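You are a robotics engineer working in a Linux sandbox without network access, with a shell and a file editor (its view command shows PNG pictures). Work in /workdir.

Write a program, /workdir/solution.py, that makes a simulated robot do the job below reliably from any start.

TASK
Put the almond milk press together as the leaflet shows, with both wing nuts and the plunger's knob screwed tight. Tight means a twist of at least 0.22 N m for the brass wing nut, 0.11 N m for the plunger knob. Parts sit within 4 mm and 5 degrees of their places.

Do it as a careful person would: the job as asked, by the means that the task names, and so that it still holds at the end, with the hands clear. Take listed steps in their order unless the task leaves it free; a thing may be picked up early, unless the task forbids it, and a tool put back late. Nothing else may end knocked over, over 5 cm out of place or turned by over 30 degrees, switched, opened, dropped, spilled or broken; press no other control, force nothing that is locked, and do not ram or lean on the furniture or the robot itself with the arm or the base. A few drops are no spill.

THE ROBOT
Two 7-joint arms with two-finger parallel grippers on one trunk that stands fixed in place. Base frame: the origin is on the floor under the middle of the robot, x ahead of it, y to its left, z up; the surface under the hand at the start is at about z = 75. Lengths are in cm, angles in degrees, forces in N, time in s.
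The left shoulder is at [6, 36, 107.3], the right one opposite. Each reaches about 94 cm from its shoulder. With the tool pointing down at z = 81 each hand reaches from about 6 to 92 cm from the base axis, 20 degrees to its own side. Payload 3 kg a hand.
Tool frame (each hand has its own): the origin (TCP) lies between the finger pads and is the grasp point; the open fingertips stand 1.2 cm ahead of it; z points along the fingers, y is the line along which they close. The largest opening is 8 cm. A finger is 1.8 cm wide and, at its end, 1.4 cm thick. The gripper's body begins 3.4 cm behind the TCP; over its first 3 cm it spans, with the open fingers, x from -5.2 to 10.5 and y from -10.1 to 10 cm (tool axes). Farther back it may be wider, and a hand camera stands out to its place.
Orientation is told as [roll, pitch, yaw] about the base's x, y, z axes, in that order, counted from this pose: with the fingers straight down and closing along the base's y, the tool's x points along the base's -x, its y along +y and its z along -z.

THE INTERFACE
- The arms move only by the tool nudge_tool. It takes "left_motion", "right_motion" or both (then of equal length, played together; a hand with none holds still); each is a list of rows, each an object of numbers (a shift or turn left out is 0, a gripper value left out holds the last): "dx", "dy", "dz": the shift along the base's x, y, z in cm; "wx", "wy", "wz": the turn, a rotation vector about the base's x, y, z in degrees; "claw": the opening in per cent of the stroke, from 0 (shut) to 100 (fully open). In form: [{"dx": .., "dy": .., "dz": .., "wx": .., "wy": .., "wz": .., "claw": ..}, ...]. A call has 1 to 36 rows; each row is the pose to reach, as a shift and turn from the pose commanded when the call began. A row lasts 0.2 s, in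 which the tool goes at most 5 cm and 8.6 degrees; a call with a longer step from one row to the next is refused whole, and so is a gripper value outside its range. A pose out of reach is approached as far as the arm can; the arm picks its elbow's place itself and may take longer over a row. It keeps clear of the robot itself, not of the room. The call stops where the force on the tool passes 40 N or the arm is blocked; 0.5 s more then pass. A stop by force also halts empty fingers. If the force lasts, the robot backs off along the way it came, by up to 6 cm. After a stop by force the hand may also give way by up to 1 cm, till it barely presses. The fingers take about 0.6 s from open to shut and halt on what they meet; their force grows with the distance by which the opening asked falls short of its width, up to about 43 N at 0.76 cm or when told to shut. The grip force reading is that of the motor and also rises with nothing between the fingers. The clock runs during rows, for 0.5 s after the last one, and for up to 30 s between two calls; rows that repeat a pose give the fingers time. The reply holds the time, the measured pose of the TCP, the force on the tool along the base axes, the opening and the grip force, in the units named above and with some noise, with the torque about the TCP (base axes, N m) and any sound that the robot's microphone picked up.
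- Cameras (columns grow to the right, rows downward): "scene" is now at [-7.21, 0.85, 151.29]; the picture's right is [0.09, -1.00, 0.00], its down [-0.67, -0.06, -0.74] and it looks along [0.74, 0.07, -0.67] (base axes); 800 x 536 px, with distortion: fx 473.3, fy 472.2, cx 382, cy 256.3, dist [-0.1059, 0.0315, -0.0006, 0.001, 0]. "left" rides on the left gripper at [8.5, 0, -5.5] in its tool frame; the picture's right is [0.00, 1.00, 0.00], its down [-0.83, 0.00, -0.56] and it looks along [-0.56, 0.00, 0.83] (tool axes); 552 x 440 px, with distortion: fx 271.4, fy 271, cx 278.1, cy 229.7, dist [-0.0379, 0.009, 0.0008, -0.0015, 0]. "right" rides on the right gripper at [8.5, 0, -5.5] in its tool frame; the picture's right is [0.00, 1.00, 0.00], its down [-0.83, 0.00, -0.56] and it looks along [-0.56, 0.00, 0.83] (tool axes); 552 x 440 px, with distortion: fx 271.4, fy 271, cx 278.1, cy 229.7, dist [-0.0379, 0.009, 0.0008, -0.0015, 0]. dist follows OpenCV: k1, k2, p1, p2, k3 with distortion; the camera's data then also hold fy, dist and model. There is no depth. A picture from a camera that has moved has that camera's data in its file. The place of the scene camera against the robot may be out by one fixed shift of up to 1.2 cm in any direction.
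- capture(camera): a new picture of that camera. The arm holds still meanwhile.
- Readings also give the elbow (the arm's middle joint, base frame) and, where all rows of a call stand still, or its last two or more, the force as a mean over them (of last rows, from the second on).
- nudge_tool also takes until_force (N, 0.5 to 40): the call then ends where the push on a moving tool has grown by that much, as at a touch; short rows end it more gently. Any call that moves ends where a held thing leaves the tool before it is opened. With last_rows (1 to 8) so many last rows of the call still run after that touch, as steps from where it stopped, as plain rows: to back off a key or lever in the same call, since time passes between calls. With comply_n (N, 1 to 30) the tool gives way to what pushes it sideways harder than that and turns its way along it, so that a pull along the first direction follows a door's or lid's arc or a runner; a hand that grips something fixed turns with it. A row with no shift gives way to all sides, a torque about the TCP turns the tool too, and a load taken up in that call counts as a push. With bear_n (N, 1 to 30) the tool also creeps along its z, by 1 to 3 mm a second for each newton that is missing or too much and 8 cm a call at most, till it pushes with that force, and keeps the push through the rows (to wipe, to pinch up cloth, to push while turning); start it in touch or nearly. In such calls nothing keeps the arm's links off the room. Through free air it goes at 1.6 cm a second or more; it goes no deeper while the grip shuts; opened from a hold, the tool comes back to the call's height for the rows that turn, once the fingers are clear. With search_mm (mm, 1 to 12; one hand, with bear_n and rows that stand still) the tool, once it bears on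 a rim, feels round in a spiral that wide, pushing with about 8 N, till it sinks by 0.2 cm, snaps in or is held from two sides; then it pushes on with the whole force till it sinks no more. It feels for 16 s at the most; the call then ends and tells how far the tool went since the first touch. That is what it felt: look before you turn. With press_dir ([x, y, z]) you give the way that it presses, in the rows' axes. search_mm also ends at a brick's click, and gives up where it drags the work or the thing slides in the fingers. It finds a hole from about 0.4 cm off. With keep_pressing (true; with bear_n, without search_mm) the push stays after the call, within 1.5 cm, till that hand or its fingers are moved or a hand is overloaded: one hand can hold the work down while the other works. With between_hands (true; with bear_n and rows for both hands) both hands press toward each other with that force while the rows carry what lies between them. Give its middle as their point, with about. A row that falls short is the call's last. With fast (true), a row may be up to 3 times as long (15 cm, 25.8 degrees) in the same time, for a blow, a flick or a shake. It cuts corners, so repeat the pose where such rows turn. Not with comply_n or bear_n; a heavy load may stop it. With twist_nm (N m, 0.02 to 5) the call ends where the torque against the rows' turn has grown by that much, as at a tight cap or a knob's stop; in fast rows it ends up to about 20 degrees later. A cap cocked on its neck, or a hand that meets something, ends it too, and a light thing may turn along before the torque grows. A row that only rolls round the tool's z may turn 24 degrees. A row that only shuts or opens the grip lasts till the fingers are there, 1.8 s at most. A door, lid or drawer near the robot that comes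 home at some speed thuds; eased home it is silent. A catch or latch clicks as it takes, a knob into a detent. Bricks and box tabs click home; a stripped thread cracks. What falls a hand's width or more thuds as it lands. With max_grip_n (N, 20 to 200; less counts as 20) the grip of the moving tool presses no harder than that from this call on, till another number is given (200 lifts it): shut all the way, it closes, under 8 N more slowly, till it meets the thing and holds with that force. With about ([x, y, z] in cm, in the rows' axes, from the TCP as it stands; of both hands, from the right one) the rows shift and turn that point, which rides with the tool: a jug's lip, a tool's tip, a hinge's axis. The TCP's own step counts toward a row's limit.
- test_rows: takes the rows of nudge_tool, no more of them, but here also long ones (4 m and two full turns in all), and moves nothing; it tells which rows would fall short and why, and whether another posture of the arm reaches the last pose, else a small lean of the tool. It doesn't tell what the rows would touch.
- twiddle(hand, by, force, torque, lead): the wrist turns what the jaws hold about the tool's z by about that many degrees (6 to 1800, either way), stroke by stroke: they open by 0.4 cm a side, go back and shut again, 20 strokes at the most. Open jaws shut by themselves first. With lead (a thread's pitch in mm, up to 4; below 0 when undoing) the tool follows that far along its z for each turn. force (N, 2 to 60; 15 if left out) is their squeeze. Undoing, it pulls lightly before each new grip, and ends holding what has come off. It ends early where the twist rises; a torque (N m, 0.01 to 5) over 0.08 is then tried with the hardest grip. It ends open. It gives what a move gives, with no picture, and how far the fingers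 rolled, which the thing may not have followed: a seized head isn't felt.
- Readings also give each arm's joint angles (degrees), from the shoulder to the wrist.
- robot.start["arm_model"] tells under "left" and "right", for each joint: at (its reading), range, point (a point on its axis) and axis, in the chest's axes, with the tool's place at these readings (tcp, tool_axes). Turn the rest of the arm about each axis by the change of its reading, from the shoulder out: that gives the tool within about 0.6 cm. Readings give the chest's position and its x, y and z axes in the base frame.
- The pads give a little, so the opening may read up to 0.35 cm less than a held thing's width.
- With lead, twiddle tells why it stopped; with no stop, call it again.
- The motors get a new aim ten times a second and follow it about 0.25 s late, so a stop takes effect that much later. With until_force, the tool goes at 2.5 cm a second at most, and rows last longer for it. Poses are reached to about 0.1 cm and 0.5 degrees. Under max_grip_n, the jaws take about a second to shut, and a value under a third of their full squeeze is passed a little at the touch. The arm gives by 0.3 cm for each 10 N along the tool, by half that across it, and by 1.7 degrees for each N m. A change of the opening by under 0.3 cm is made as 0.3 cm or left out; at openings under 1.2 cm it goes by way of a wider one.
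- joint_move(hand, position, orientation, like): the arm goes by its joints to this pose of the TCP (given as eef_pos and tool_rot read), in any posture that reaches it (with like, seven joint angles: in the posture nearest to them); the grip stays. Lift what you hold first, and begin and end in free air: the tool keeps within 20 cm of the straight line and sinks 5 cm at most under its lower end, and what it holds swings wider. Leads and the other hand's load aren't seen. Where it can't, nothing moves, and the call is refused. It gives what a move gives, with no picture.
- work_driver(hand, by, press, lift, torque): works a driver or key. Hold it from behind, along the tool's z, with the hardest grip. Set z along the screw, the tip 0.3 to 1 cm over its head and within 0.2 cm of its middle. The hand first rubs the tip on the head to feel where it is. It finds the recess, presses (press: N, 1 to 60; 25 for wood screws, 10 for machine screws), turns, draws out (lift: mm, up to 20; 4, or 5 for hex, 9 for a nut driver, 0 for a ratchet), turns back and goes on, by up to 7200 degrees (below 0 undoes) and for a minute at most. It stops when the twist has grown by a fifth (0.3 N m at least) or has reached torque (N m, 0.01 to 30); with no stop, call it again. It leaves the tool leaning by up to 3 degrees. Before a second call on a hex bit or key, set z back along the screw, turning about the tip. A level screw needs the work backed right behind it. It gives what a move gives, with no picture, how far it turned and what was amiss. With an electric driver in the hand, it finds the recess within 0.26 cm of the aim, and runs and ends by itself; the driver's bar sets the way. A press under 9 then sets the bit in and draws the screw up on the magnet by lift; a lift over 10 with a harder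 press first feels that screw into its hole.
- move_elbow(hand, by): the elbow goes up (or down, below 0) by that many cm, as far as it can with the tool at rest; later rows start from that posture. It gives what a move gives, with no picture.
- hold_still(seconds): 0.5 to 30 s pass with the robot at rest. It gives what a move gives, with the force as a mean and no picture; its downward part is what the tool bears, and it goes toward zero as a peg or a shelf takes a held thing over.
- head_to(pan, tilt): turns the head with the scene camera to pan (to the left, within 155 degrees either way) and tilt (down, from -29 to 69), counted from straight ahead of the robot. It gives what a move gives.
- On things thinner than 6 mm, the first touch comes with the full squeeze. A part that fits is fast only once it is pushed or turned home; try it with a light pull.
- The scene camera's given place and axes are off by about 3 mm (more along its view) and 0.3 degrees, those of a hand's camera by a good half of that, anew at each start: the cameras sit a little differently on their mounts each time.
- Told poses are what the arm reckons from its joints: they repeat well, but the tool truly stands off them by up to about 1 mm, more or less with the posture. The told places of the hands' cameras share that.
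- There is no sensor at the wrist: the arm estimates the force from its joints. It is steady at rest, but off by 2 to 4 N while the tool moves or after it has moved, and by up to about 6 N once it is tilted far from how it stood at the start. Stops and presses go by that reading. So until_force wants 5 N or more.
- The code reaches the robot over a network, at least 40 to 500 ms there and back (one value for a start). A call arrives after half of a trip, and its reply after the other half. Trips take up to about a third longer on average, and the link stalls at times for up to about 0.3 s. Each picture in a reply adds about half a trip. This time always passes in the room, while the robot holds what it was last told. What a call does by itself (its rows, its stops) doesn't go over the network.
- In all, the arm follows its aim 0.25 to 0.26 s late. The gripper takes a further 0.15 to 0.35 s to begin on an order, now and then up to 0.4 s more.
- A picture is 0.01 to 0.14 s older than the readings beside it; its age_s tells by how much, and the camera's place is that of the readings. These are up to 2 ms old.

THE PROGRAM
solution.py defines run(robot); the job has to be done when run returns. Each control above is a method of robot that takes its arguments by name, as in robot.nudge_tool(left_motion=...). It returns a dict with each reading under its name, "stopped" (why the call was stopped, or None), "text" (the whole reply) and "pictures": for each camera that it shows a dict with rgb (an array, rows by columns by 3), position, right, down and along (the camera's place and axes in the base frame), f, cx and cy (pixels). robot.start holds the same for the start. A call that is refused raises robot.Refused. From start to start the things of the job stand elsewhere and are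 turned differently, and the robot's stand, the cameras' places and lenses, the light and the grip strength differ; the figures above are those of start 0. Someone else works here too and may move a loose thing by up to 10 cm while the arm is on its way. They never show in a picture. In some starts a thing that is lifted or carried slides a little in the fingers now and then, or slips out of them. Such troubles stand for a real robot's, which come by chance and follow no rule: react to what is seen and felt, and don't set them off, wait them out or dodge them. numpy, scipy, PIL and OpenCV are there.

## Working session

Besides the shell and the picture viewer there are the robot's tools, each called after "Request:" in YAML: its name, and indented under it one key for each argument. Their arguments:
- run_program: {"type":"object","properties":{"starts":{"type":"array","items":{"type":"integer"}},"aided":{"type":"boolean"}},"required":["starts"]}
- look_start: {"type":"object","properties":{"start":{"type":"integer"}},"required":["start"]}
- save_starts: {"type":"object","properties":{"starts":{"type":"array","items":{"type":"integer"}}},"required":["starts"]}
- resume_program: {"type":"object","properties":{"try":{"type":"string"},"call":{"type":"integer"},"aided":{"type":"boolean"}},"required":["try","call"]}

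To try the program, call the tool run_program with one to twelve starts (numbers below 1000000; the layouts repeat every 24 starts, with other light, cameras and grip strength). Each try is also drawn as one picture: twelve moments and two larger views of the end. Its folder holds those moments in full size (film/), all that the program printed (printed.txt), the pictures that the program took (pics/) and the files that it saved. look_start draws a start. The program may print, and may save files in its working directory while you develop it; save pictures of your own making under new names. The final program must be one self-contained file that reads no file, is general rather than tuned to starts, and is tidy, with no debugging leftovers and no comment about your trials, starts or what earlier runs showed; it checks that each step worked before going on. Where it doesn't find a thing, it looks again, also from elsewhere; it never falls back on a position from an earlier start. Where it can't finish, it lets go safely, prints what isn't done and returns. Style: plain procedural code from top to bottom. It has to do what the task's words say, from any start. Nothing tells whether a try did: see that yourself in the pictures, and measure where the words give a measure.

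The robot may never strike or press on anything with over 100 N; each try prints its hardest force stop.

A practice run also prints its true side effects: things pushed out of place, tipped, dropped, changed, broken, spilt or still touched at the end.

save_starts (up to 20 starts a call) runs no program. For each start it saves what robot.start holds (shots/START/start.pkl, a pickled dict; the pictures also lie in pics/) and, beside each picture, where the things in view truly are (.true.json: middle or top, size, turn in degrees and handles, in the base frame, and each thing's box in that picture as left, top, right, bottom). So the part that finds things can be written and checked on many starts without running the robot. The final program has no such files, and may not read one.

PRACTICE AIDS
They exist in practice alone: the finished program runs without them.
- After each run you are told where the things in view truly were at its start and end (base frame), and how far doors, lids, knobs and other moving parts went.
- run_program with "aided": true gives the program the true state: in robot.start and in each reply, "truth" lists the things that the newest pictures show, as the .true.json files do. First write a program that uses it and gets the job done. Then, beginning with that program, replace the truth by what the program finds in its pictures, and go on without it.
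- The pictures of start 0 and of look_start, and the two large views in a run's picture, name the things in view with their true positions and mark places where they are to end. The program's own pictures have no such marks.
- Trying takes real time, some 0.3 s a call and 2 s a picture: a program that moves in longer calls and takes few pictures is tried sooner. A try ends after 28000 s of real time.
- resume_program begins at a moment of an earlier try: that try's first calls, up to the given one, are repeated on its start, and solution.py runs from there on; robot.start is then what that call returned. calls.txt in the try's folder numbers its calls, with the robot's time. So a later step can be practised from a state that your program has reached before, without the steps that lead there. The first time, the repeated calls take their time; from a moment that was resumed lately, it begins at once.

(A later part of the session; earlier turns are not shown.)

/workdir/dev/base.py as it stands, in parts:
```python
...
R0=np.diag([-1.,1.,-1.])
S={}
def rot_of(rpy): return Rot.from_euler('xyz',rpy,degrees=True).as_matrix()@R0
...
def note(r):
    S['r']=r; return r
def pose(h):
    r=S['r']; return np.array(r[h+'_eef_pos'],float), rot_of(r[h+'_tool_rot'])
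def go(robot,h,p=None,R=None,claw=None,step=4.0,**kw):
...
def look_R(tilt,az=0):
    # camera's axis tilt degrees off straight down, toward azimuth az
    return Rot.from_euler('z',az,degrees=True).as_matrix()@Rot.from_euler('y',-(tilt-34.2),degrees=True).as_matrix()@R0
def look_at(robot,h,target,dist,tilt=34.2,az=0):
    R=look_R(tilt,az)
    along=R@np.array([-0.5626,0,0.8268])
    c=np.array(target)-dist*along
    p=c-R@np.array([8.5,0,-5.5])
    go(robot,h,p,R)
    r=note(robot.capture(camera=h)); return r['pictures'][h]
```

View /workdir/pics/a.png

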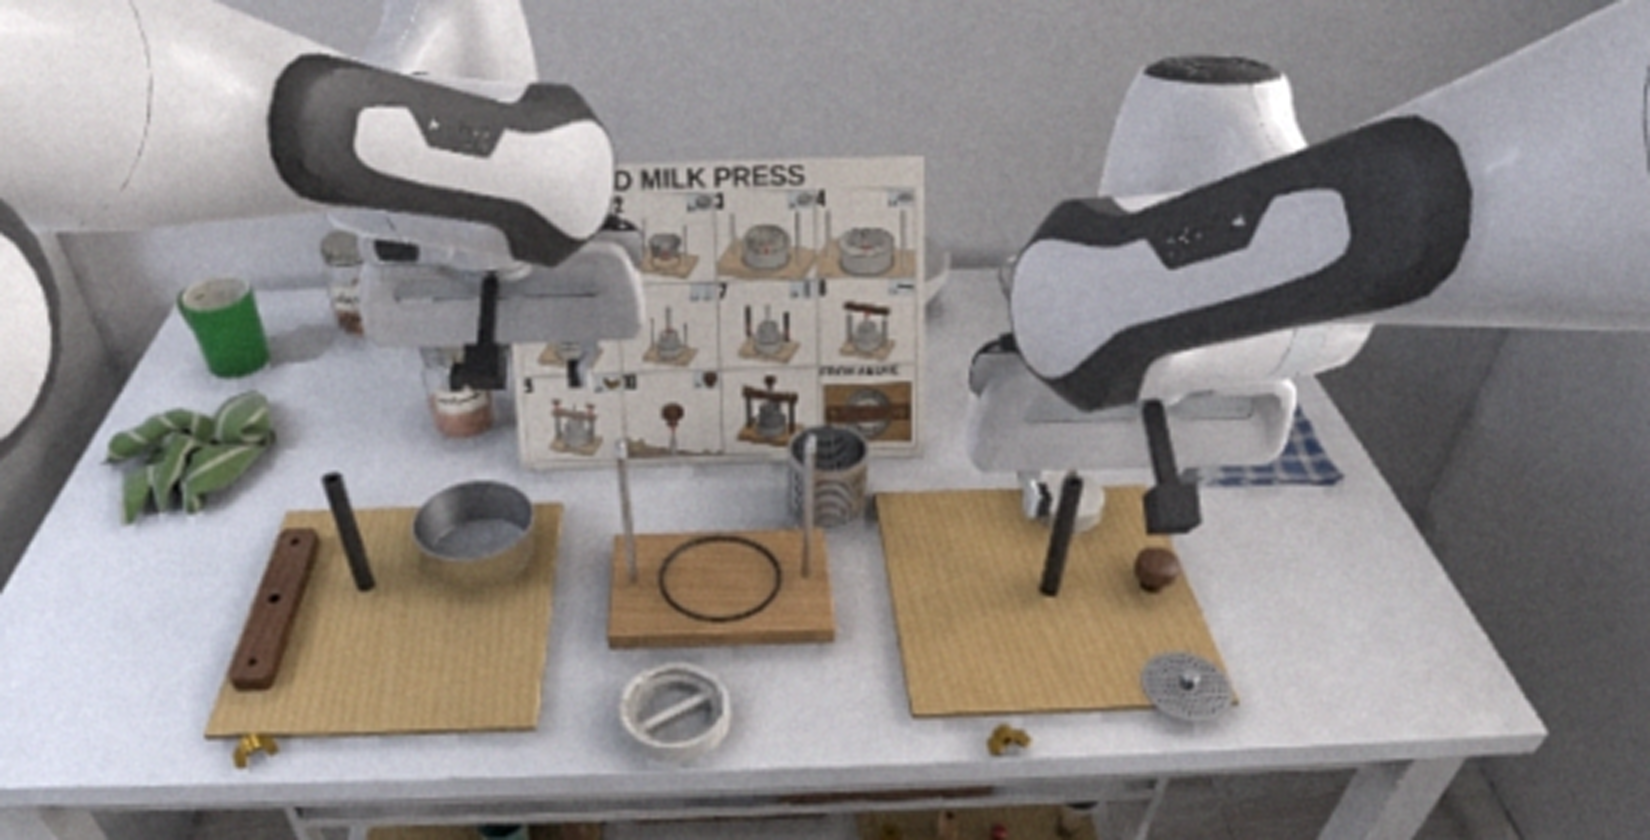

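Request:
run_program:
  starts: [6]
  aided: true

```text
start 6: the program crashed; ended at 5 s after 3 calls; force stops 0; side effects: none; picture: runs/004_start6/film.png
truly, at the start (base frame, cm): press base middle [70.0, 0.0, 84.0], turned -90.0 degrees; milk bowl middle [75.6, 22.7, 78.2], turned -90.0 degrees; white sieve stand middle [55.4, 4.1, 76.0], turned 122.0 degrees; sieve disc middle [56.1, -39.3, 76.8], turned 148.0 degrees; perforated cylinder middle [82.2, -10.7, 78.7], turned -5.0 degrees; plunger middle [79.4, -34.0, 84.4], turned -44.0 degrees; walnut crossbar middle [68.8, 40.5, 76.8], turned 0.0 degrees; black spacer sleeve middle [71.8, 33.0, 82.4], turned -90.0 degrees; black spacer sleeve middle [68.3, -30.0, 82.4], turned -90.0 degrees; plunger knob middle [68.5, -39.7, 77.8], turned 23.0 degrees; brass wing nut middle [52.8, 38.8, 75.7], turned -58.0 degrees; brass wing nut middle [51.3, -22.9, 75.8], turned -74.0 degrees; drying board middle [68.8, 29.5, 76.5], turned -90.0 degrees; drying board middle [68.8, -29.5, 76.5], turned -90.0 degrees; lid middle [98.5, 27.5, 84.9], turned -75.0 degrees; press leaflet middle [99.1, -0.5, 88.3], turned -89.0 degrees
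truly, at the end (base frame, cm): press base middle [70.0, 0.0, 84.0], turned -90.0 degrees; milk bowl middle [75.6, 22.7, 78.2], turned -90.0 degrees; white sieve stand middle [55.4, 4.1, 76.0], turned 122.0 degrees; sieve disc middle [56.1, -39.3, 76.8], turned 148.0 degrees; perforated cylinder middle [82.2, -10.7, 78.7], turned -5.0 degrees; plunger middle [79.4, -34.0, 84.4], turned -44.0 degrees; walnut crossbar middle [68.8, 40.5, 76.8], turned 0.0 degrees; black spacer sleeve middle [71.8, 33.0, 82.4], turned -90.0 degrees; black spacer sleeve middle [68.3, -30.0, 82.4], turned -90.0 degrees; plunger knob middle [68.5, -39.7, 77.8], turned 23.0 degrees; brass wing nut middle [52.8, 38.8, 75.7], turned -58.0 degrees; brass wing nut middle [51.3, -22.9, 75.8], turned -74.0 degrees; drying board middle [68.8, 29.5, 76.5], turned -90.0 degrees; drying board middle [68.8, -29.5, 76.5], turned -90.0 degrees
d', 'centre': [68.8, 29.5, 76.5], 'size': [28.0, 29.0, 3.0], 'yaw': -90.0, 'tilt': 0, 'foot_top_z': [75.0, 78.0]}, {'name': 'drying board', 'centre': [68.8, -29.5, 76.5], 'size': [28.0, 29.0, 3.0], 'yaw': -90.0, 'tilt': 0, 'foot_top_z': [75.0, 78.0]}, {'name': 'lid', 'centre': [98.5, 27.5, 84.9], 'size': [6.1, 6.1, 1.5], 'yaw': -75.0, 'tilt': 0, 'foot_top_z': [84.1, 85.6]}, {'name': 'press leaflet', 'centre': [99.1, -0.5, 88.3], 'size': [42.0, 19.3, 26.5], 'yaw': -89.0, 'tilt': 0, 'foot_top_z': [75.0, 101.5]}]
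time_s: 2.6
left_eef_pos: [49.92, 44.98, 111.93]
left_tool_rot: [-0.1, 0.0, 0.0]
left_ft_force: [0.0, 0.6, -0.9]
left_moment: [0.0, -0.11, -0.15]
left_grip_width: 8.0
left_gripper_force: 0.0
left_joint angles: [-0.5, -19.5, -10.0, 131.9, -3.5, 67.4, -8.7]
left_elbow: [3.1, 37.41, 139.8]
right_eef_pos: [51.28, -25.91, 101.45]
right_tool_rot: [0.1, 0.0, 0.0]
right_ft_force: [1.6, -1.5, -0.3]
right_moment: [0.1, 0.2, -0.01]
right_grip_width: 8.0
right_gripper_force: 0.0
right_joint angles: [7.4, -10.3, 5.1, 139.1, 1.2, 51.1, 11.6]
right_elbow: [8.3, -35.0, 139.89]
left joints allow a turn about the tool's z of: [250.0, -130.0]
chest position: [0.02, -0.0, 107.28]
chest axes: [[1.0, 0.0001, -0.0001], [-0.0001, 1.0, 0.0002], [0.0001, -0.0002, 1.0]]
head pan, tilt: [-2.3, 44.0] dict_keys(['stopped', 'text', 'time_s', 'left_eef_pos', 'left_tool_rot', 'left_ft_force', 'left_moment', 'left_grip_width', 'left_gripper_force', 'left_joint angles', 'left_elbow', 'right_eef_pos', 'right_tool_rot', 'right_ft_force', 'right_moment', 'right_grip_width', 'right_gripper_force', 'right_joint angles', 'right_elbow', "left joints allow a turn about the tool's z of", 'chest position', 'chest axes', 'head pan, tilt', 'truth', 'pictures']) dict_keys([])
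taken
Traceback (most recent call last):
  File "solution.py", line 43, in run
    look_at(robot,'right',[100,y,z],d,tilt=62)
    ~~~~~~~^^^^^^^^^^^^^^^^^^^^^^^^^^^^^^^^^^^
  File "solution.py", line 34, in look_at
    go(robot,h,p,R)
    ~~^^^^^^^^^^^^^
  File "solution.py", line 12, in go
    p0,Ra=pose(h)
          ~~~~^^^
  File "solution.py", line 10, in pose
    r=S['r']; return np.array(r[h+'_eef_pos'],float), rot_of(r[h+'_tool_rot'])
                              ~^^^^^^^^^^^^^^
KeyError: 'right_eef_pos'
```

```bash
cd /workdir; sed -i "s/^    S\['r'\]=r; return r/    S.setdefault('r',{}).update(r); return r/" dev/base.py
cat dev/base.py > solution.py; cat >> solution.py <<'E'
def run(robot):
    note(robot.start)
    r=go(robot,'left',[50,45,112])
    go(robot,'right',[50,-45,112])
    r=note(robot.capture(camera='scene')); print(r.keys())
    for (y,z,d) in [(0,90,30),(-10,95,16),(0,95,16),(10,95,16),(10,86,17),(0,86,17),(-10,86,17)]:
        look_at(robot,'right',[100,y,z],d,tilt=62)
        print(S['r']['right_eef_pos'],S['r']['right_tool_rot'])
E

```

```text
(no output)
```

Request:
run_program:
  starts: [6]

```text
start 6: the program ran to its end; ended at 16 s after 17 calls; force stops 0; side effects: none; picture: runs/005_start6/film.png
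truly, at the start (base frame, cm): press base middle [70.0, 0.0, 84.0], turned -90.0 degrees; milk bowl middle [75.6, 22.7, 78.2], turned -90.0 degrees; white sieve stand middle [55.4, 4.1, 76.0], turned 122.0 degrees; sieve disc middle [56.1, -39.3, 76.8], turned 148.0 degrees; perforated cylinder middle [82.2, -10.7, 78.7], turned -5.0 degrees; plunger middle [79.4, -34.0, 84.4], turned -44.0 degrees; walnut crossbar middle [68.8, 40.5, 76.8], turned 0.0 degrees; black spacer sleeve middle [71.8, 33.0, 82.4], turned -90.0 degrees; black spacer sleeve middle [68.3, -30.0, 82.4], turned -90.0 degrees; plunger knob middle [68.5, -39.7, 77.8], turned 23.0 degrees; brass wing nut middle [52.8, 38.8, 75.7], turned -58.0 degrees; brass wing nut middle [51.3, -22.9, 75.8], turned -74.0 degrees; drying board middle [68.8, 29.5, 76.5], turned -90.0 degrees; drying board middle [68.8, -29.5, 76.5], turned -90.0 degrees; lid middle [98.5, 27.5, 84.9], turned -75.0 degrees; press leaflet middle [99.1, -0.5, 88.3], turned -89.0 degrees
truly, at the end (base frame, cm): press base middle [70.0, 0.0, 84.0], turned -90.0 degrees; milk bowl middle [75.6, 22.7, 78.2], turned -90.0 degrees; white sieve stand middle [55.4, 4.1, 76.0], turned 122.0 degrees; sieve disc middle [56.1, -39.3, 76.8], turned 148.0 degrees; perforated cylinder middle [82.2, -10.7, 78.7], turned -5.0 degrees; walnut crossbar middle [68.8, 40.5, 76.8], turned 0.0 degrees; black spacer sleeve middle [71.8, 33.0, 82.4], turned -90.0 degrees; brass wing nut middle [52.8, 38.8, 75.7], turned -58.0 degrees; brass wing nut middle [51.3, -22.9, 75.8], turned -74.0 degrees; press leaflet middle [99.1, -0.5, 88.3], turned -89.0 degrees; lid middle [98.5, 27.5, 84.9], turned -75.0 degrees; carob jar middle [98.5, 27.5, 80.1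], turned -75.0 degrees; small dish middle [98.5, -34.5, 76.3], turned -90.0 degrees; drying board middle [68.8, -29.5, 76.5], turned -90.0 degrees; lid middle [115.0, 29.0, 95.1], turned -78.0 degrees; drying board middle [68.8, 29.5, 76.5], turned -90.0 degrees
dict_keys(['stopped', 'text', 'taken', 'pictures'])
[83.53, 0.14, 103.21] [0.0, -27.6, -0.1]
[87.96, -3.51, 102.43] [0.2, -27.9, 0.0]
[87.94, -3.5, 102.51] [0.1, -27.9, 0.0]
[87.86, -3.37, 102.5] [0.2, -27.9, 0.0]
[87.9, -3.2, 102.3] [0.2, -28.1, 0.0]
[87.9, -3.21, 102.19] [0.2, -28.0, 0.0]
[88.33, -3.88, 101.42] [0.2, -28.0, 0.0]
```

```bash
cd /workdir; ls runs/005_start6 runs/005_start6/*; cat runs/005_start6/calls.txt | cut -c1-250; python3 - <<'E'
import cv2,numpy as np,glob
f=sorted(glob.glob('runs/005_start6/pics/*right.png'))
im=cv2.imread(f[2])[::-1,::-1]
cv2.imwrite('pics/a.png',cv2.resize(im,None,fx=3,fy=3,interpolation=cv2.INTER_CUBIC))
E
```

```text
runs/005_start6/calls.txt
runs/005_start6/film.png
runs/005_start6/printed.txt
runs/005_start6/solution.py

runs/005_start6:
calls.txt
film
film.png
pics
printed.txt
solution.py

runs/005_start6/film:
00_0s.png
01_0s.png
02_5s.png
03_5s.png
04_5s.png
05_5s.png
06_10s.png
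07_10s.png
08_16s.png
09_16s.png
10_16s.png
11_16s.png

runs/005_start6/pics:
000_left.json
000_left.png
000_right.json
000_right.png
000_scene.json
000_scene.png
004_scene.json
004_scene.png
006_right.json
006_right.png
008_right.json
008_right.png
011_right.json
011_right.png
013_right.json
013_right.png
015_right.json
015_right.png
017_right.json
017_right.png
020_right.json
020_right.png
1 2.6 s nudge_tool
2 5.1 s nudge_tool
3 5.2 s capture
4 8.9 s nudge_tool
5 9.0 s capture
6 10.2 s nudge_tool
7 10.3 s capture
8 11.3 s nudge_tool
9 11.4 s capture
10 12.7 s nudge_tool
11 12.8 s capture
12 13.7 s nudge_tool
13 13.8 s capture
14 14.8 s nudge_tool
15 14.9 s capture
16 15.9 s nudge_tool
17 16.0 s capture
```

View /workdir/pics/a.png

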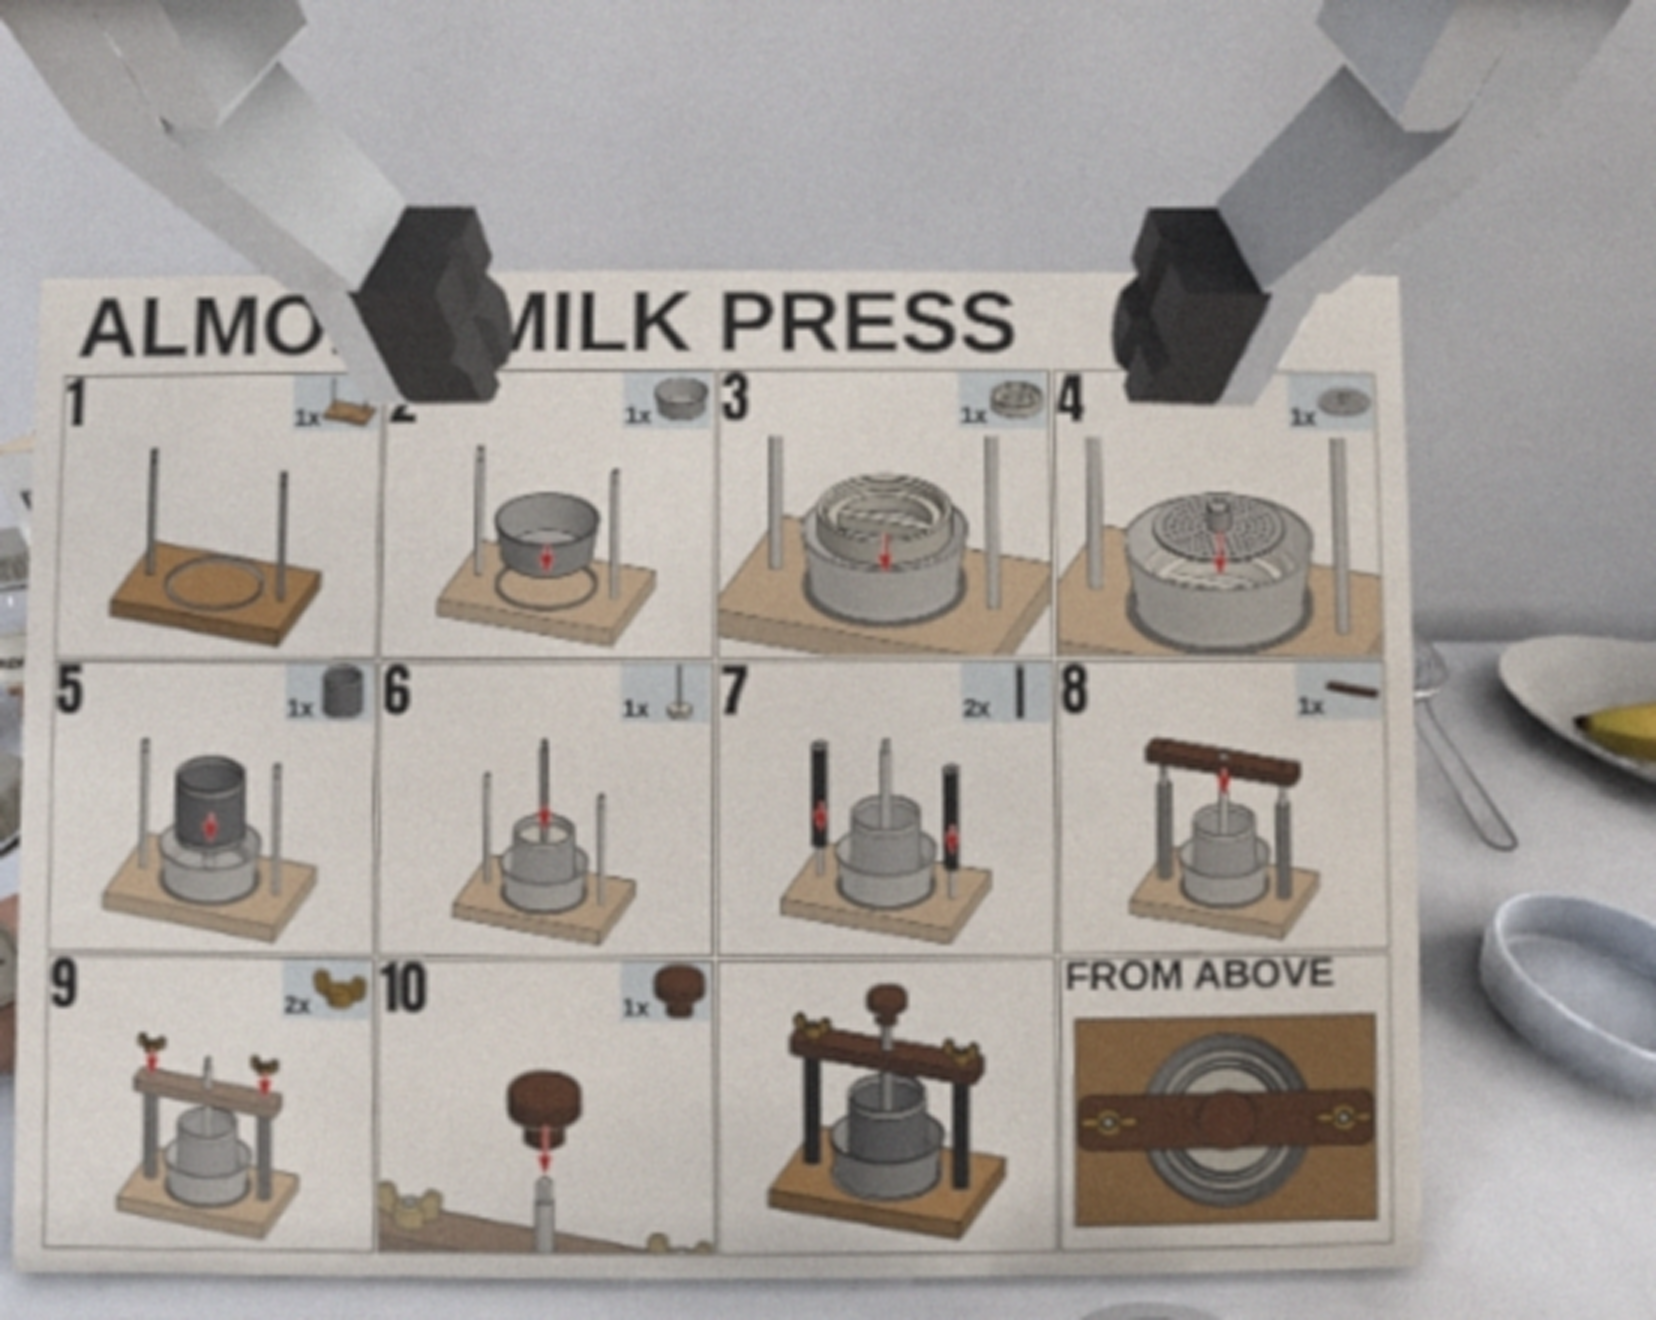

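```bash
cd /workdir; cat dev/base.py > solution.py; cat >> solution.py <<'E'
def run(robot):
    note(robot.start)
    r=go(robot,'left',[50,45,112])
    go(robot,'right',[50,-45,112])
    out=[]
    def shot(h,name,t,d,tilt,az):
        p,R=pose(h); 
        R2=look_R(tilt,az); c=np.array(t)-d*(R2@np.array([-0.5626,0,0.8268])); q=c-R2@np.array([8.5,0,-5.5])
        go(robot,h,[p[0],p[1],max(p[2],102)]); go(robot,h,[q[0],q[1],max(q[2],102)],R2)
        pic=look_at(robot,h,t,d,tilt,az)
        print(name,S['r'][h+'_eef_pos'],S['r'][h+'_tool_rot'],q.round(1),S['r']['stopped'])
        out.append((name,h,pic,pose(h)))
    shot('left','stand',[55.4,4.1,76],14,25,0)
    shot('left','stand',[55.4,4.1,76],13,45,-30)
    shot('left','nut',[52.8,38.8,75.7],11,30,0)
    shot('left','nut',[52.8,38.8,75.7],11,30,-90)
    shot('left','bar',[68.8,40.5,76.8],26,25,0)
    shot('left','sleeve',[71.8,33,88],12,25,0)
    shot('left','bowl',[75.6,22.7,78],24,45,0)
    shot('left','post',[70,8,92],12,50,0)
    shot('left','base',[70,0,82],28,45,0)
    p,R=pose('left'); go(robot,'left',[50,45,112],R0)
    shot('right','nut2',[51.3,-22.9,75.8],11,30,0)
    shot('right','nut2',[51.3,-22.9,75.8],11,40,90)
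    shot('right','disc',[56.1,-39.3,76.8],13,35,0)
    shot('right','knob',[68.5,-39.7,78],18,50,-20)
    shot('right','plunger',[79.4,-34,86],22,60,0)
    shot('right','plunger',[79.4,-34,92],12,55,0)
    shot('right','cyl',[82.2,-10.7,80],24,45,0)
    go(robot,'right',[50,-20,112],R0)
    go(robot,'right',[45,-5,105],rot_of([0,0,0]))
    for rpy in ([0,0,90],[0,-45,90],[0,40,0],[0,-60,0]):
        go(robot,'right',[45,-5,105],rot_of(rpy))
        pic=robot.capture(camera='scene')['pictures']['scene']; out.append(('hand','scene',pic,pose('right')))
        print(S['r']['text'])
    pickle.dump(out,open('shots.pkl','wb'))
E

```

```text
(no output)
```

Request:
run_program:
  starts: [6]

```text
start 6: the program ran to its end; ended at 111 s after 77 calls; force stops 0; side effects: none; picture: runs/006_start6/film.png
truly, at the start (base frame, cm): press base middle [70.0, 0.0, 84.0], turned -90.0 degrees; milk bowl middle [75.6, 22.7, 78.2], turned -90.0 degrees; white sieve stand middle [55.4, 4.1, 76.0], turned 122.0 degrees; sieve disc middle [56.1, -39.3, 76.8], turned 148.0 degrees; perforated cylinder middle [82.2, -10.7, 78.7], turned -5.0 degrees; plunger middle [79.4, -34.0, 84.4], turned -44.0 degrees; walnut crossbar middle [68.8, 40.5, 76.8], turned 0.0 degrees; black spacer sleeve middle [71.8, 33.0, 82.4], turned -90.0 degrees; black spacer sleeve middle [68.3, -30.0, 82.4], turned -90.0 degrees; plunger knob middle [68.5, -39.7, 77.8], turned 23.0 degrees; brass wing nut middle [52.8, 38.8, 75.7], turned -58.0 degrees; brass wing nut middle [51.3, -22.9, 75.8], turned -74.0 degrees; drying board middle [68.8, 29.5, 76.5], turned -90.0 degrees; drying board middle [68.8, -29.5, 76.5], turned -90.0 degrees; lid middle [98.5, 27.5, 84.9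], turned -75.0 degrees; press leaflet middle [99.1, -0.5, 88.3], turned -89.0 degrees
truly, at the end (base frame, cm): press base middle [70.0, 0.0, 84.0], turned -90.0 degrees; milk bowl middle [75.6, 22.7, 78.2], turned -90.0 degrees; white sieve stand middle [55.4, 4.1, 76.0], turned 122.0 degrees; perforated cylinder middle [82.2, -10.7, 78.7], turned -5.0 degrees; plunger middle [79.4, -34.0, 84.4], turned -44.0 degrees; walnut crossbar middle [68.8, 40.5, 76.8], turned 0.0 degrees; black spacer sleeve middle [71.8, 33.0, 82.4], turned -90.0 degrees; black spacer sleeve middle [68.3, -30.0, 82.4], turned -90.0 degrees; plunger knob middle [68.5, -39.7, 77.8], turned 23.0 degrees; brass wing nut middle [52.8, 38.8, 75.7], turned -58.0 degrees; brass wing nut middle [51.3, -22.9, 75.8], turned -74.0 degrees; drying board middle [68.8, 29.5, 76.5], turned -90.0 degrees
150.0]
chest position: [0.01, 0.02, 107.28]
chest axes: [[1.0, 0.0, 0.0], [0.0, 1.0, 0.0], [0.0, 0.0, 1.0]]
head pan, tilt: [-2.3, 44.0]
time_s: 101.9
left_eef_pos: [50.01, 44.88, 112.01]
left_tool_rot: [0.0, 0.1, -0.1]
left_ft_force: [0.5, 0.8, 1.2]
left_moment: [-0.05, -0.09, -0.12]
left_grip_width: 8.0
left_gripper_force: 0.0
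left_joint angles: [10.3, -20.2, -19.6, 131.5, -7.2, 67.9, -5.5]
left_elbow: [2.9, 39.39, 139.59]
right_eef_pos: [44.97, -4.94, 104.98]
right_tool_rot: [-0.2, -45.2, 89.8]
right_ft_force: [0.7, -2.8, -0.9]
right_moment: [0.34, 0.27, 0.18]
right_grip_width: 8.0
right_gripper_force: 0.0
right_joint angles: [32.9, -13.1, -2.0, 143.7, 63.6, 42.2, -105.8]
right_elbow: [6.9, -35.81, 139.9]
right joints allow a turn about the tool's z of: [220.0, -100.0]
chest position: [-0.01, 0.03, 107.28]
chest axes: [[1.0, 0.0, 0.0001], [0.0, 1.0, -0.0001], [-0.0001, 0.0001, 1.0]]
head pan, tilt: [-2.3, 44.0]
time_s: 106.4
left_eef_pos: [50.04, 44.87, 112.01]
left_tool_rot: [0.0, 0.1, -0.1]
left_ft_force: [-0.2, 1.0, 0.5]
left_moment: [-0.19, -0.13, -0.19]
left_grip_width: 8.0
left_gripper_force: 0.0
left_joint angles: [10.3, -20.2, -19.5, 131.5, -7.2, 67.9, -5.5]
left_elbow: [2.9, 39.39, 139.59]
right_eef_pos: [45.02, -4.95, 104.99]
right_tool_rot: [0.3, 40.1, 0.2]
right_ft_force: [1.0, 0.1, -1.1]
right_moment: [-0.22, 0.22, -0.24]
right_grip_width: 8.0
right_gripper_force: 0.1
right_joint angles: [23.1, 14.1, 7.8, 103.1, 18.0, 97.9, 28.1]
right_elbow: [19.91, -28.78, 136.0]
right joints allow a turn about the tool's z of: [90.0, -240.0]
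chest position: [0.02, 0.02, 107.28]
chest axes: [[1.0, 0.0, -0.0001], [0.0, 1.0, 0.0], [0.0001, 0.0, 1.0]]
head pan, tilt: [-2.3, 44.0]
time_s: 110.3
left_eef_pos: [50.04, 44.89, 112.02]
left_tool_rot: [0.0, 0.1, -0.1]
left_ft_force: [0.3, -0.8, -0.8]
left_moment: [0.11, -0.07, -0.14]
left_grip_width: 8.0
left_gripper_force: 0.1
left_joint angles: [10.3, -20.3, -19.6, 131.5, -7.2, 67.9, -5.5]
left_elbow: [2.9, 39.39, 139.59]
right_eef_pos: [44.94, -4.99, 104.99]
right_tool_rot: [0.6, -60.2, -0.7]
right_ft_force: [-2.0, -0.9, -2.3]
right_moment: [-0.25, -0.19, 0.21]
right_grip_width: 8.0
right_gripper_force: 0.0
right_joint angles: [-25.1, -37.4, 62.9, 149.6, -75.3, 7.1, 119.6]
right_elbow: [-5.5, -22.5, 134.7]
right joints allow a turn about the tool's z of: [120.0, -330.0]
chest position: [0.02, 0.02, 107.28]
chest axes: [[1.0, 0.0, -0.0001], [0.0, 1.0, 0.0001], [0.0001, -0.0001, 1.0]]
head pan, tilt: [-2.3, 44.0]
```

```bash
cd /workdir; head -16 runs/006_start6/printed.txt; cat > dev/geo.py <<'E'
import numpy as np, cv2
def project(pic,P):
    P=np.asarray(P,float); d=P-pic['position']
    x=d@pic['right']; y=d@pic['down']; z=d@pic['along']
    x=x/z; y=y/z; k1,k2,p1,p2,k3=pic['dist']; r2=x*x+y*y; g=1+k1*r2+k2*r2*r2
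    u=x*g+2*p1*x*y+p2*(r2+2*x*x); v=y*g+p1*(r2+2*y*y)+2*p2*x*y
    return np.stack([pic['cx']+pic['f']*u,pic['cy']+pic['fy']*v],-1)
def rays(pic,uv):
    uv=np.asarray(uv,float); K=np.array([[pic['f'],0,pic['cx']],[0,pic['fy'],pic['cy']],[0,0,1]])
    n=cv2.undistortPoints(uv.reshape(-1,1,2),K,np.array(pic['dist'],float)).reshape(-1,2)
    d=n[:,:1]*pic['right']+n[:,1:]*pic['down']+pic['along']
    return d.reshape(uv.shape[:-1]+(3,))
def onplane(pic,uv,z):
    d=rays(pic,uv); t=(z-pic['position'][2])/d[...,2]
    return pic['position']+d*t[...,None]
def crop(pic,c,half,size=500,flip=True):
    u,v=c; s=size/(2*half)
    M=np.array([[s,0,size/2-s*u],[0,s,size/2-s*v]])
    im=cv2.warpAffine(pic['rgb'][...,::-1],M,(size,size),flags=cv2.INTER_CUBIC)
    return im[::-1,::-1].copy() if flip else im
def sheet(ims,cols,path='/workdir/pics/a.png'):
    ims=list(ims)
    while len(ims)%cols: ims.append(np.zeros_like(ims[0]))
    cv2.imwrite(path,np.vstack([np.hstack(ims[i:i+cols]) for i in range(0,len(ims),cols)]))
E
cd dev; python3 - <<'E'
from geo import *
import pickle
o=pickle.load(open('../runs/006_start6/shots.pkl','rb'))
hs={0:120,1:130,2:70,3:70,9:70,10:70,11:110,12:60,14:60}
sheet([crop(o[i][2],(278,230),h,450) for i,h in hs.items()],3)
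hs={4:130,5:60,6:100,7:60,13:150,15:90}
sheet([crop(o[i][2],(278,230),h,450) for i,h in hs.items()],3,'../pics/b.png')
E
```

```text
stand [56.93, 4.11, 81.89] [-0.3, 9.2, 0.2] [57.   4.1 81.9] None
stand [55.46, 3.98, 81.34] [0.2, -10.8, -30.0] [55.6  4.  81.4] None
nut [55.36, 38.7, 79.12] [-0.1, 4.1, -0.1] [55.4 38.8 79.1] None
nut [52.84, 36.23, 79.12] [0.0, 4.2, -89.9] [52.8 36.2 79.1] None
bar [65.24, 40.55, 93.67] [0.1, 9.0, 0.0] [65.3 40.5 93.6] None
sleeve [74.23, 33.01, 92.18] [0.2, 9.3, 0.0] [74.2 33.  92.1] None
bowl [68.03, 22.68, 91.18] [0.0, -10.7, -0.2] [68.  22.7 91.2] None
post [70.43, 7.94, 96.75] [-0.2, -15.9, 0.0] [70.5  8.  96.7] None
base [59.62, 0.07, 97.94] [-0.2, -10.6, 0.0] [59.6  0.  98. ] None
nut2 [53.9, -22.98, 79.29] [0.3, 4.2, 0.0] [ 53.9 -22.9  79.2] None
nut2 [51.31, -20.94, 79.61] [-0.1, -5.7, 89.9] [ 51.3 -21.   79.6] None
disc [57.2, -39.32, 82.04] [0.1, -0.5, 0.3] [ 57.2 -39.3  82.1] None
knob [64.67, -38.32, 86.73] [0.0, -15.9, -19.8] [ 64.6 -38.3  86.6] None
plunger [70.39, -34.08, 95.68] [0.1, -25.7, 0.0] [ 70.4 -34.   95.7] None
plunger [79.46, -34.06, 96.83] [-0.1, -20.9, 0.1] [ 79.5 -34.   96.8] None
cyl [74.53, -10.64, 93.04] [0.0, -10.9, -0.2] [ 74.6 -10.7  93.2] None
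```

View /workdir/pics/a.png

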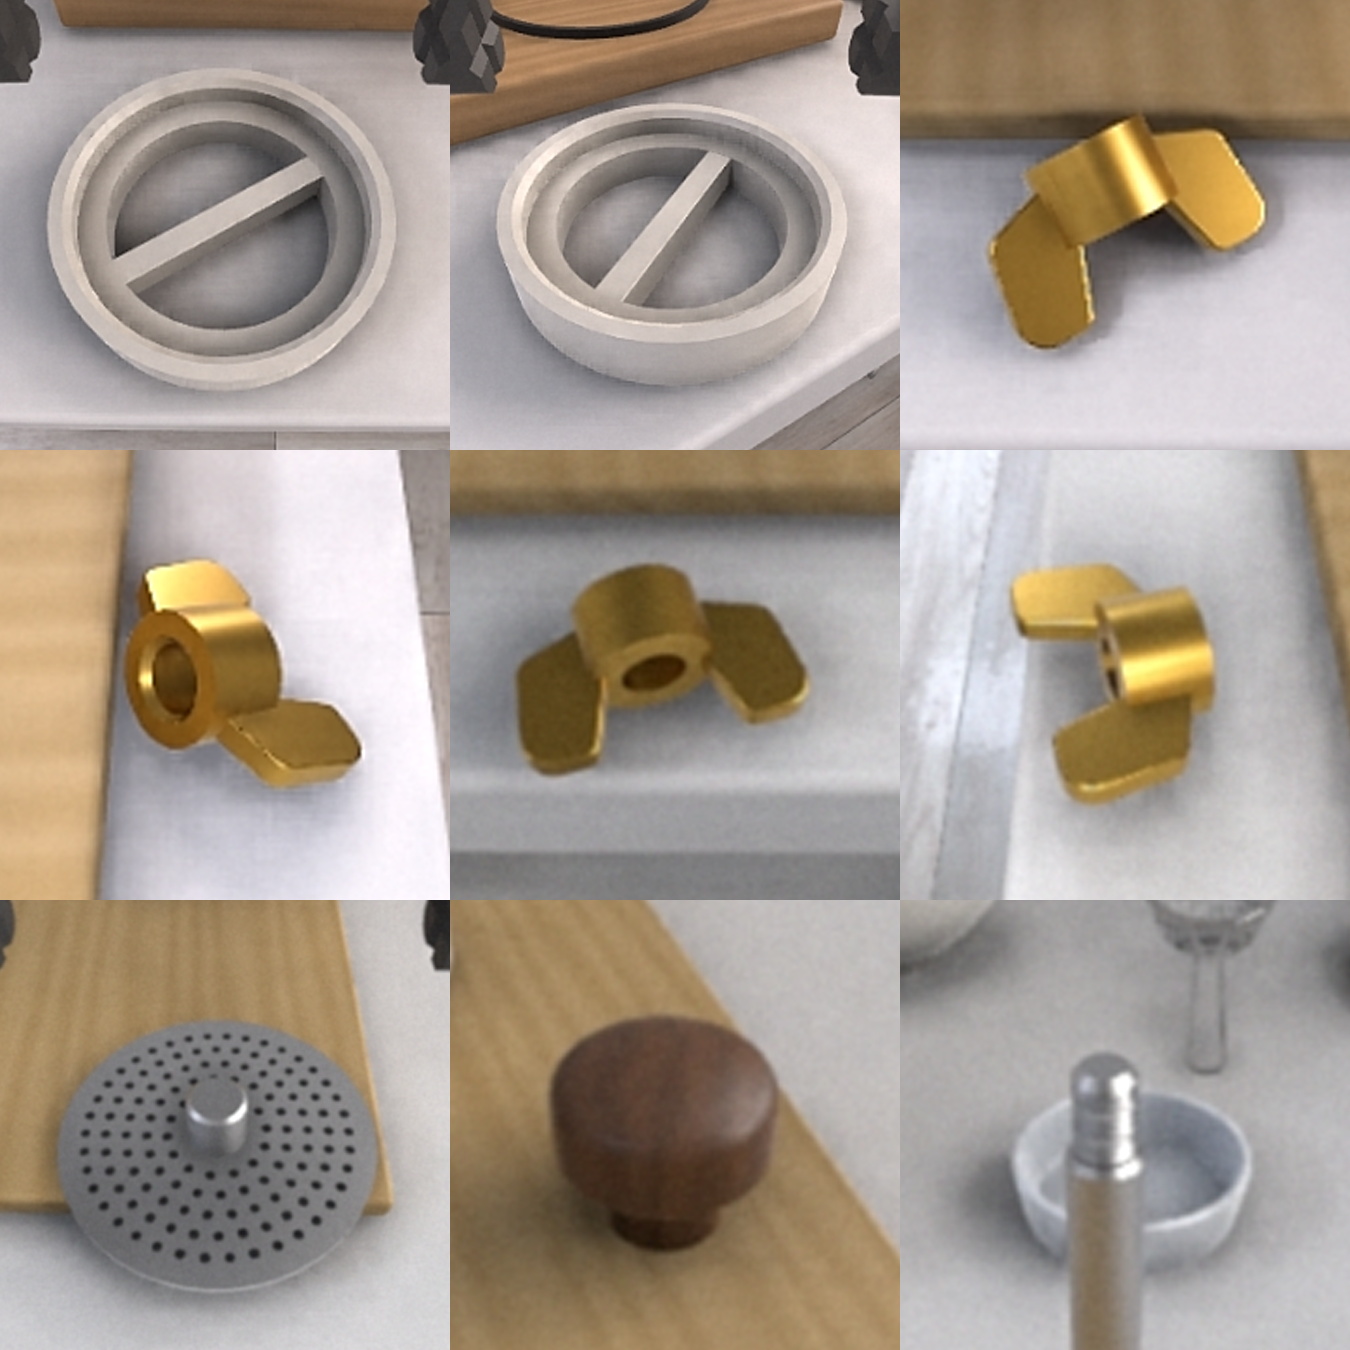

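View /workdir/pics/b.png

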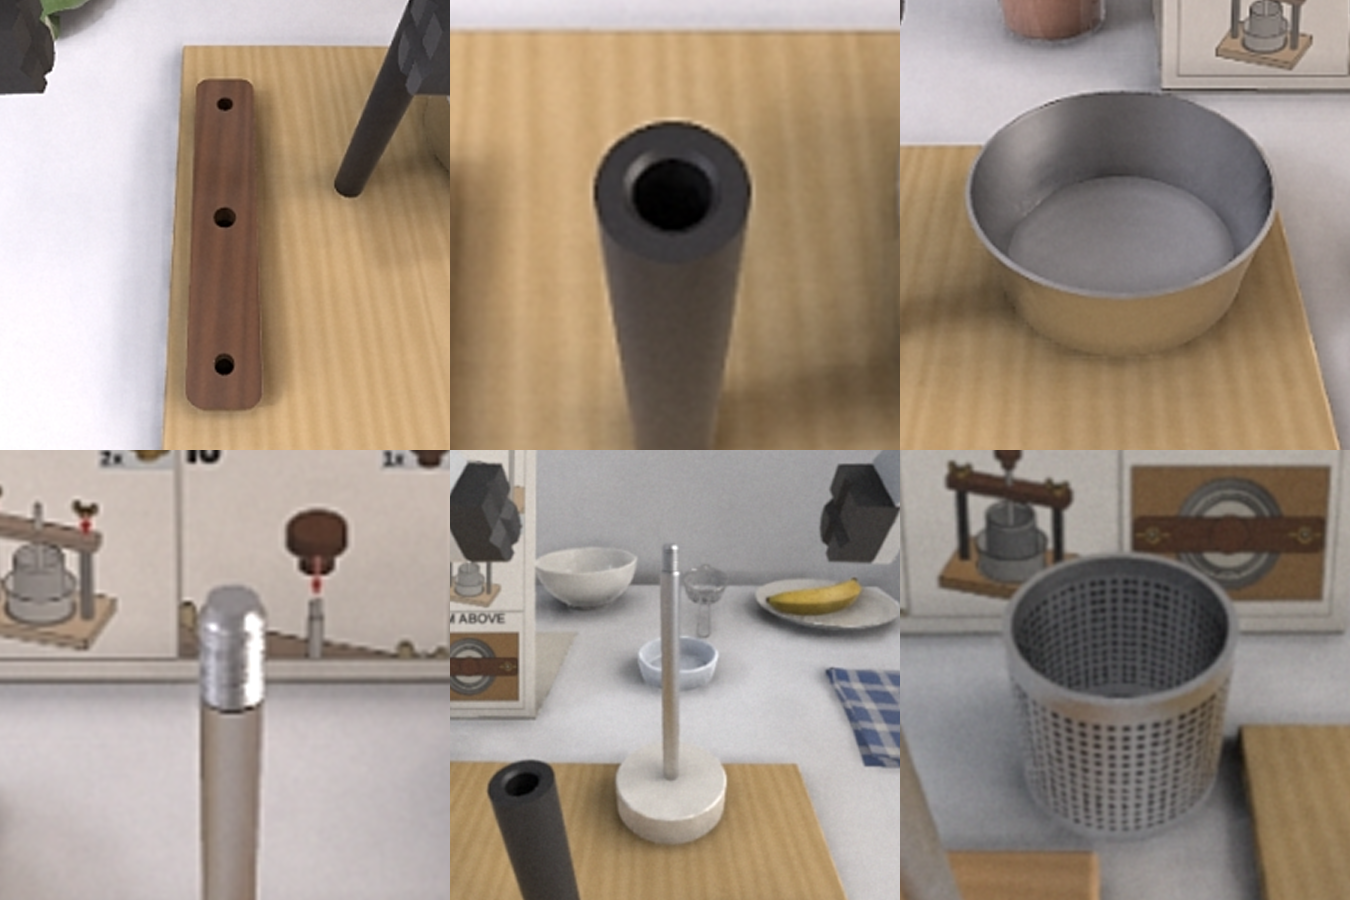

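```bash
cd /workdir/dev; python3 - <<'E'
from geo import *
import pickle
o=pickle.load(open('../runs/006_start6/shots.pkl','rb'))
ims=[]
for n,h,pic,(p,R) in o[16:]:
    c=project(pic,p+R@[0,0,-9]); im=crop(pic,c,150,700,False); s=700/300
    for q,col in [([0,0,0],(0,0,255)),([8.5,0,-5.5],(0,255,0)),([0,10,-3.4],(255,0,0)),([0,-10,-3.4],(255,0,0)),([0,0,-3.4],(255,0,0)),([-5.2,0,-6.4],(0,255,255)),([10.5,0,-3.4],(0,255,255))]:
        u=(project(pic,p+R@q)-c)*s+350; cv2.circle(im,tuple(int(x) for x in u),3,col,-1)
    ims.append(im)
sheet(ims,2)
E
```

```text
(no output)
```

View /workdir/pics/a.png

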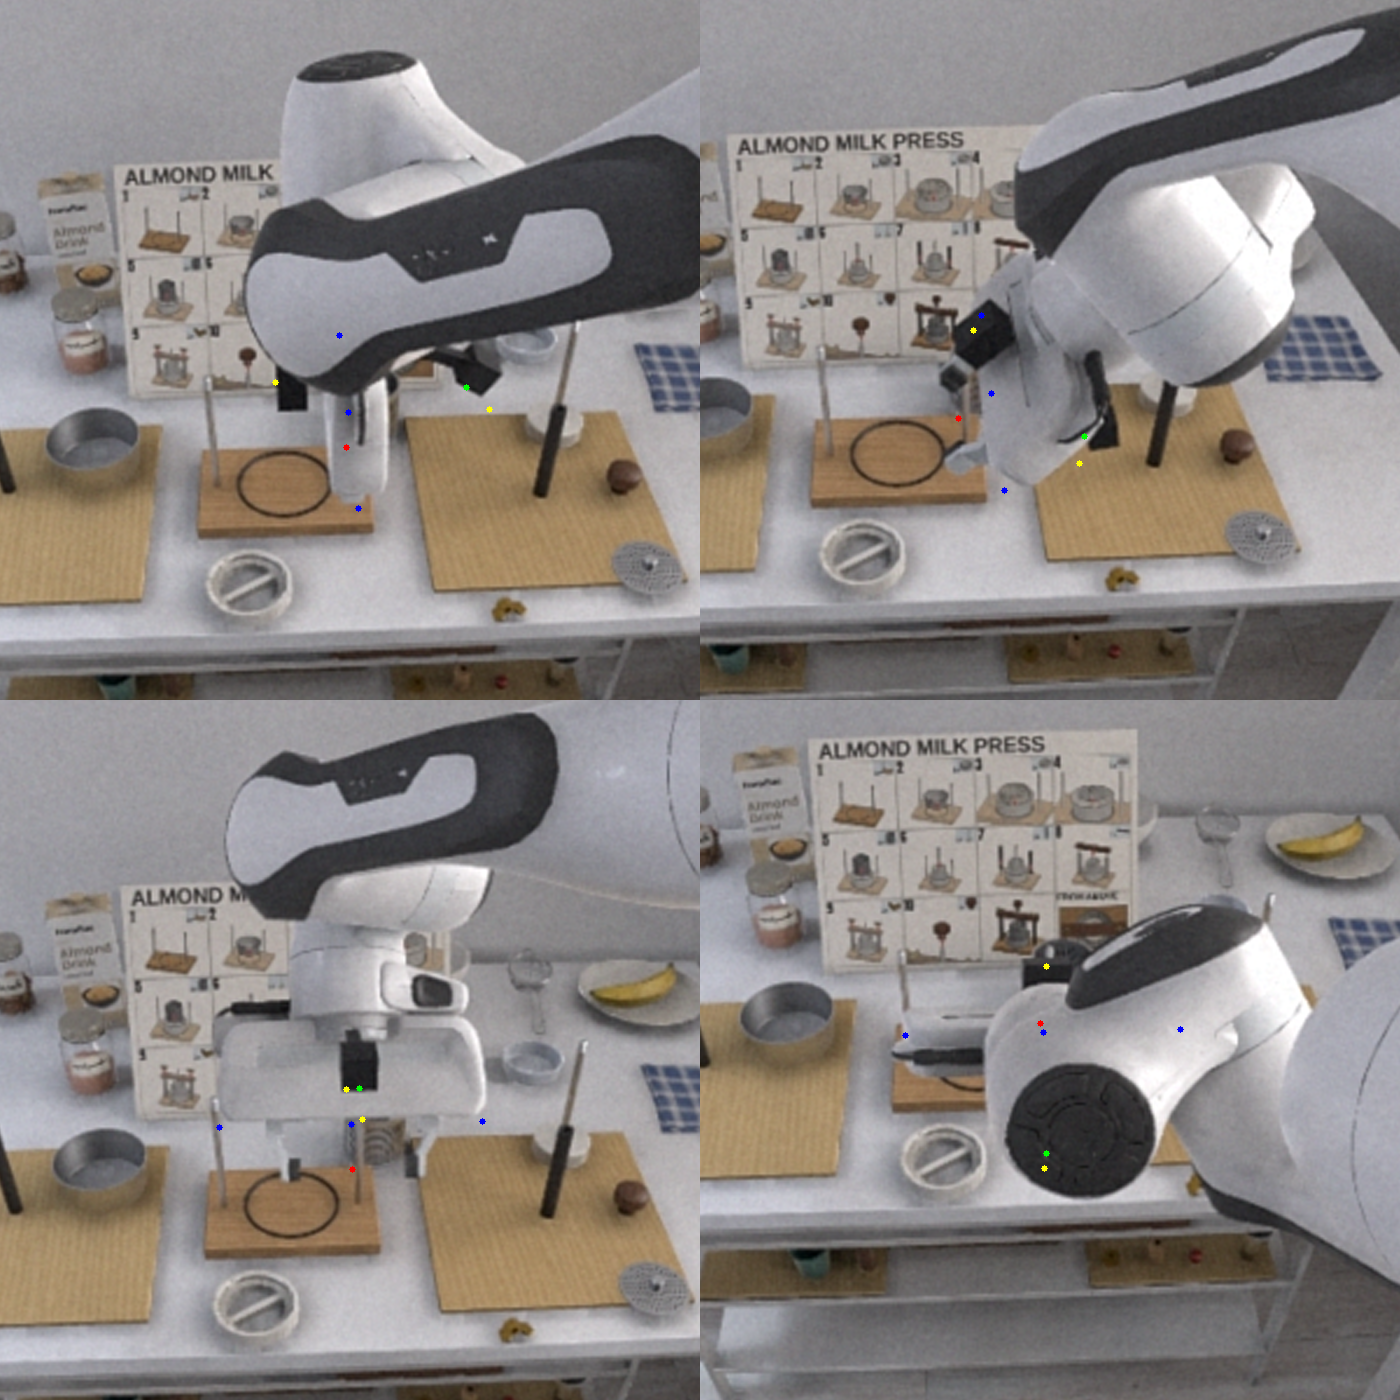

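```bash
cd /workdir; cat dev/base.py > solution.py; cat >> solution.py <<'E'
def run(robot):
    note(robot.start)
    r=go(robot,'left',[50,45,112])
    go(robot,'right',[50,-10,105])
    out=[]
    for yaw,claw in [(0,100),(90,100),(90,30),(-90,0)]:
        go(robot,'right',[50,-10,105],rot_of([0,0,yaw]),claw=claw)
        robot.hold_still(seconds=1)
        note(robot.nudge_tool(right_motion=[{'claw':claw}]))
        pic=look_at(robot,'left',[50,-10,112],34,90,-90)
        out.append(('hand','left',pic,pose('right'),S['r']['right_grip_width']))
        pic=look_at(robot,'left',[50,-10,105],19,90,-90)
        out.append(('hand','left',pic,pose('right'),S['r']['right_grip_width']))
        out.append(('own','right',robot.capture(camera='right')['pictures']['right'],pose('right'),S['r']['right_grip_width']))
        print(S['r']['left_eef_pos'],S['r']['right_grip_width'],S['r']['right_gripper_force'])
        look_at(robot,'left',[50,-10,112],34,90,-90)
    go(robot,'right',[50,-10,105],rot_of([0,0,0]),claw=100)
    go(robot,'right',[50,-10,110],rot_of([80,0,0]),claw=100)
    pic=look_at(robot,'left',[50,-10,110],32,100,-90)
    out.append(('hand','left',pic,pose('right'),S['r']['right_grip_width']))
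    pickle.dump(out,open('shots.pkl','wb'))
E

```

```text
(no output)
```

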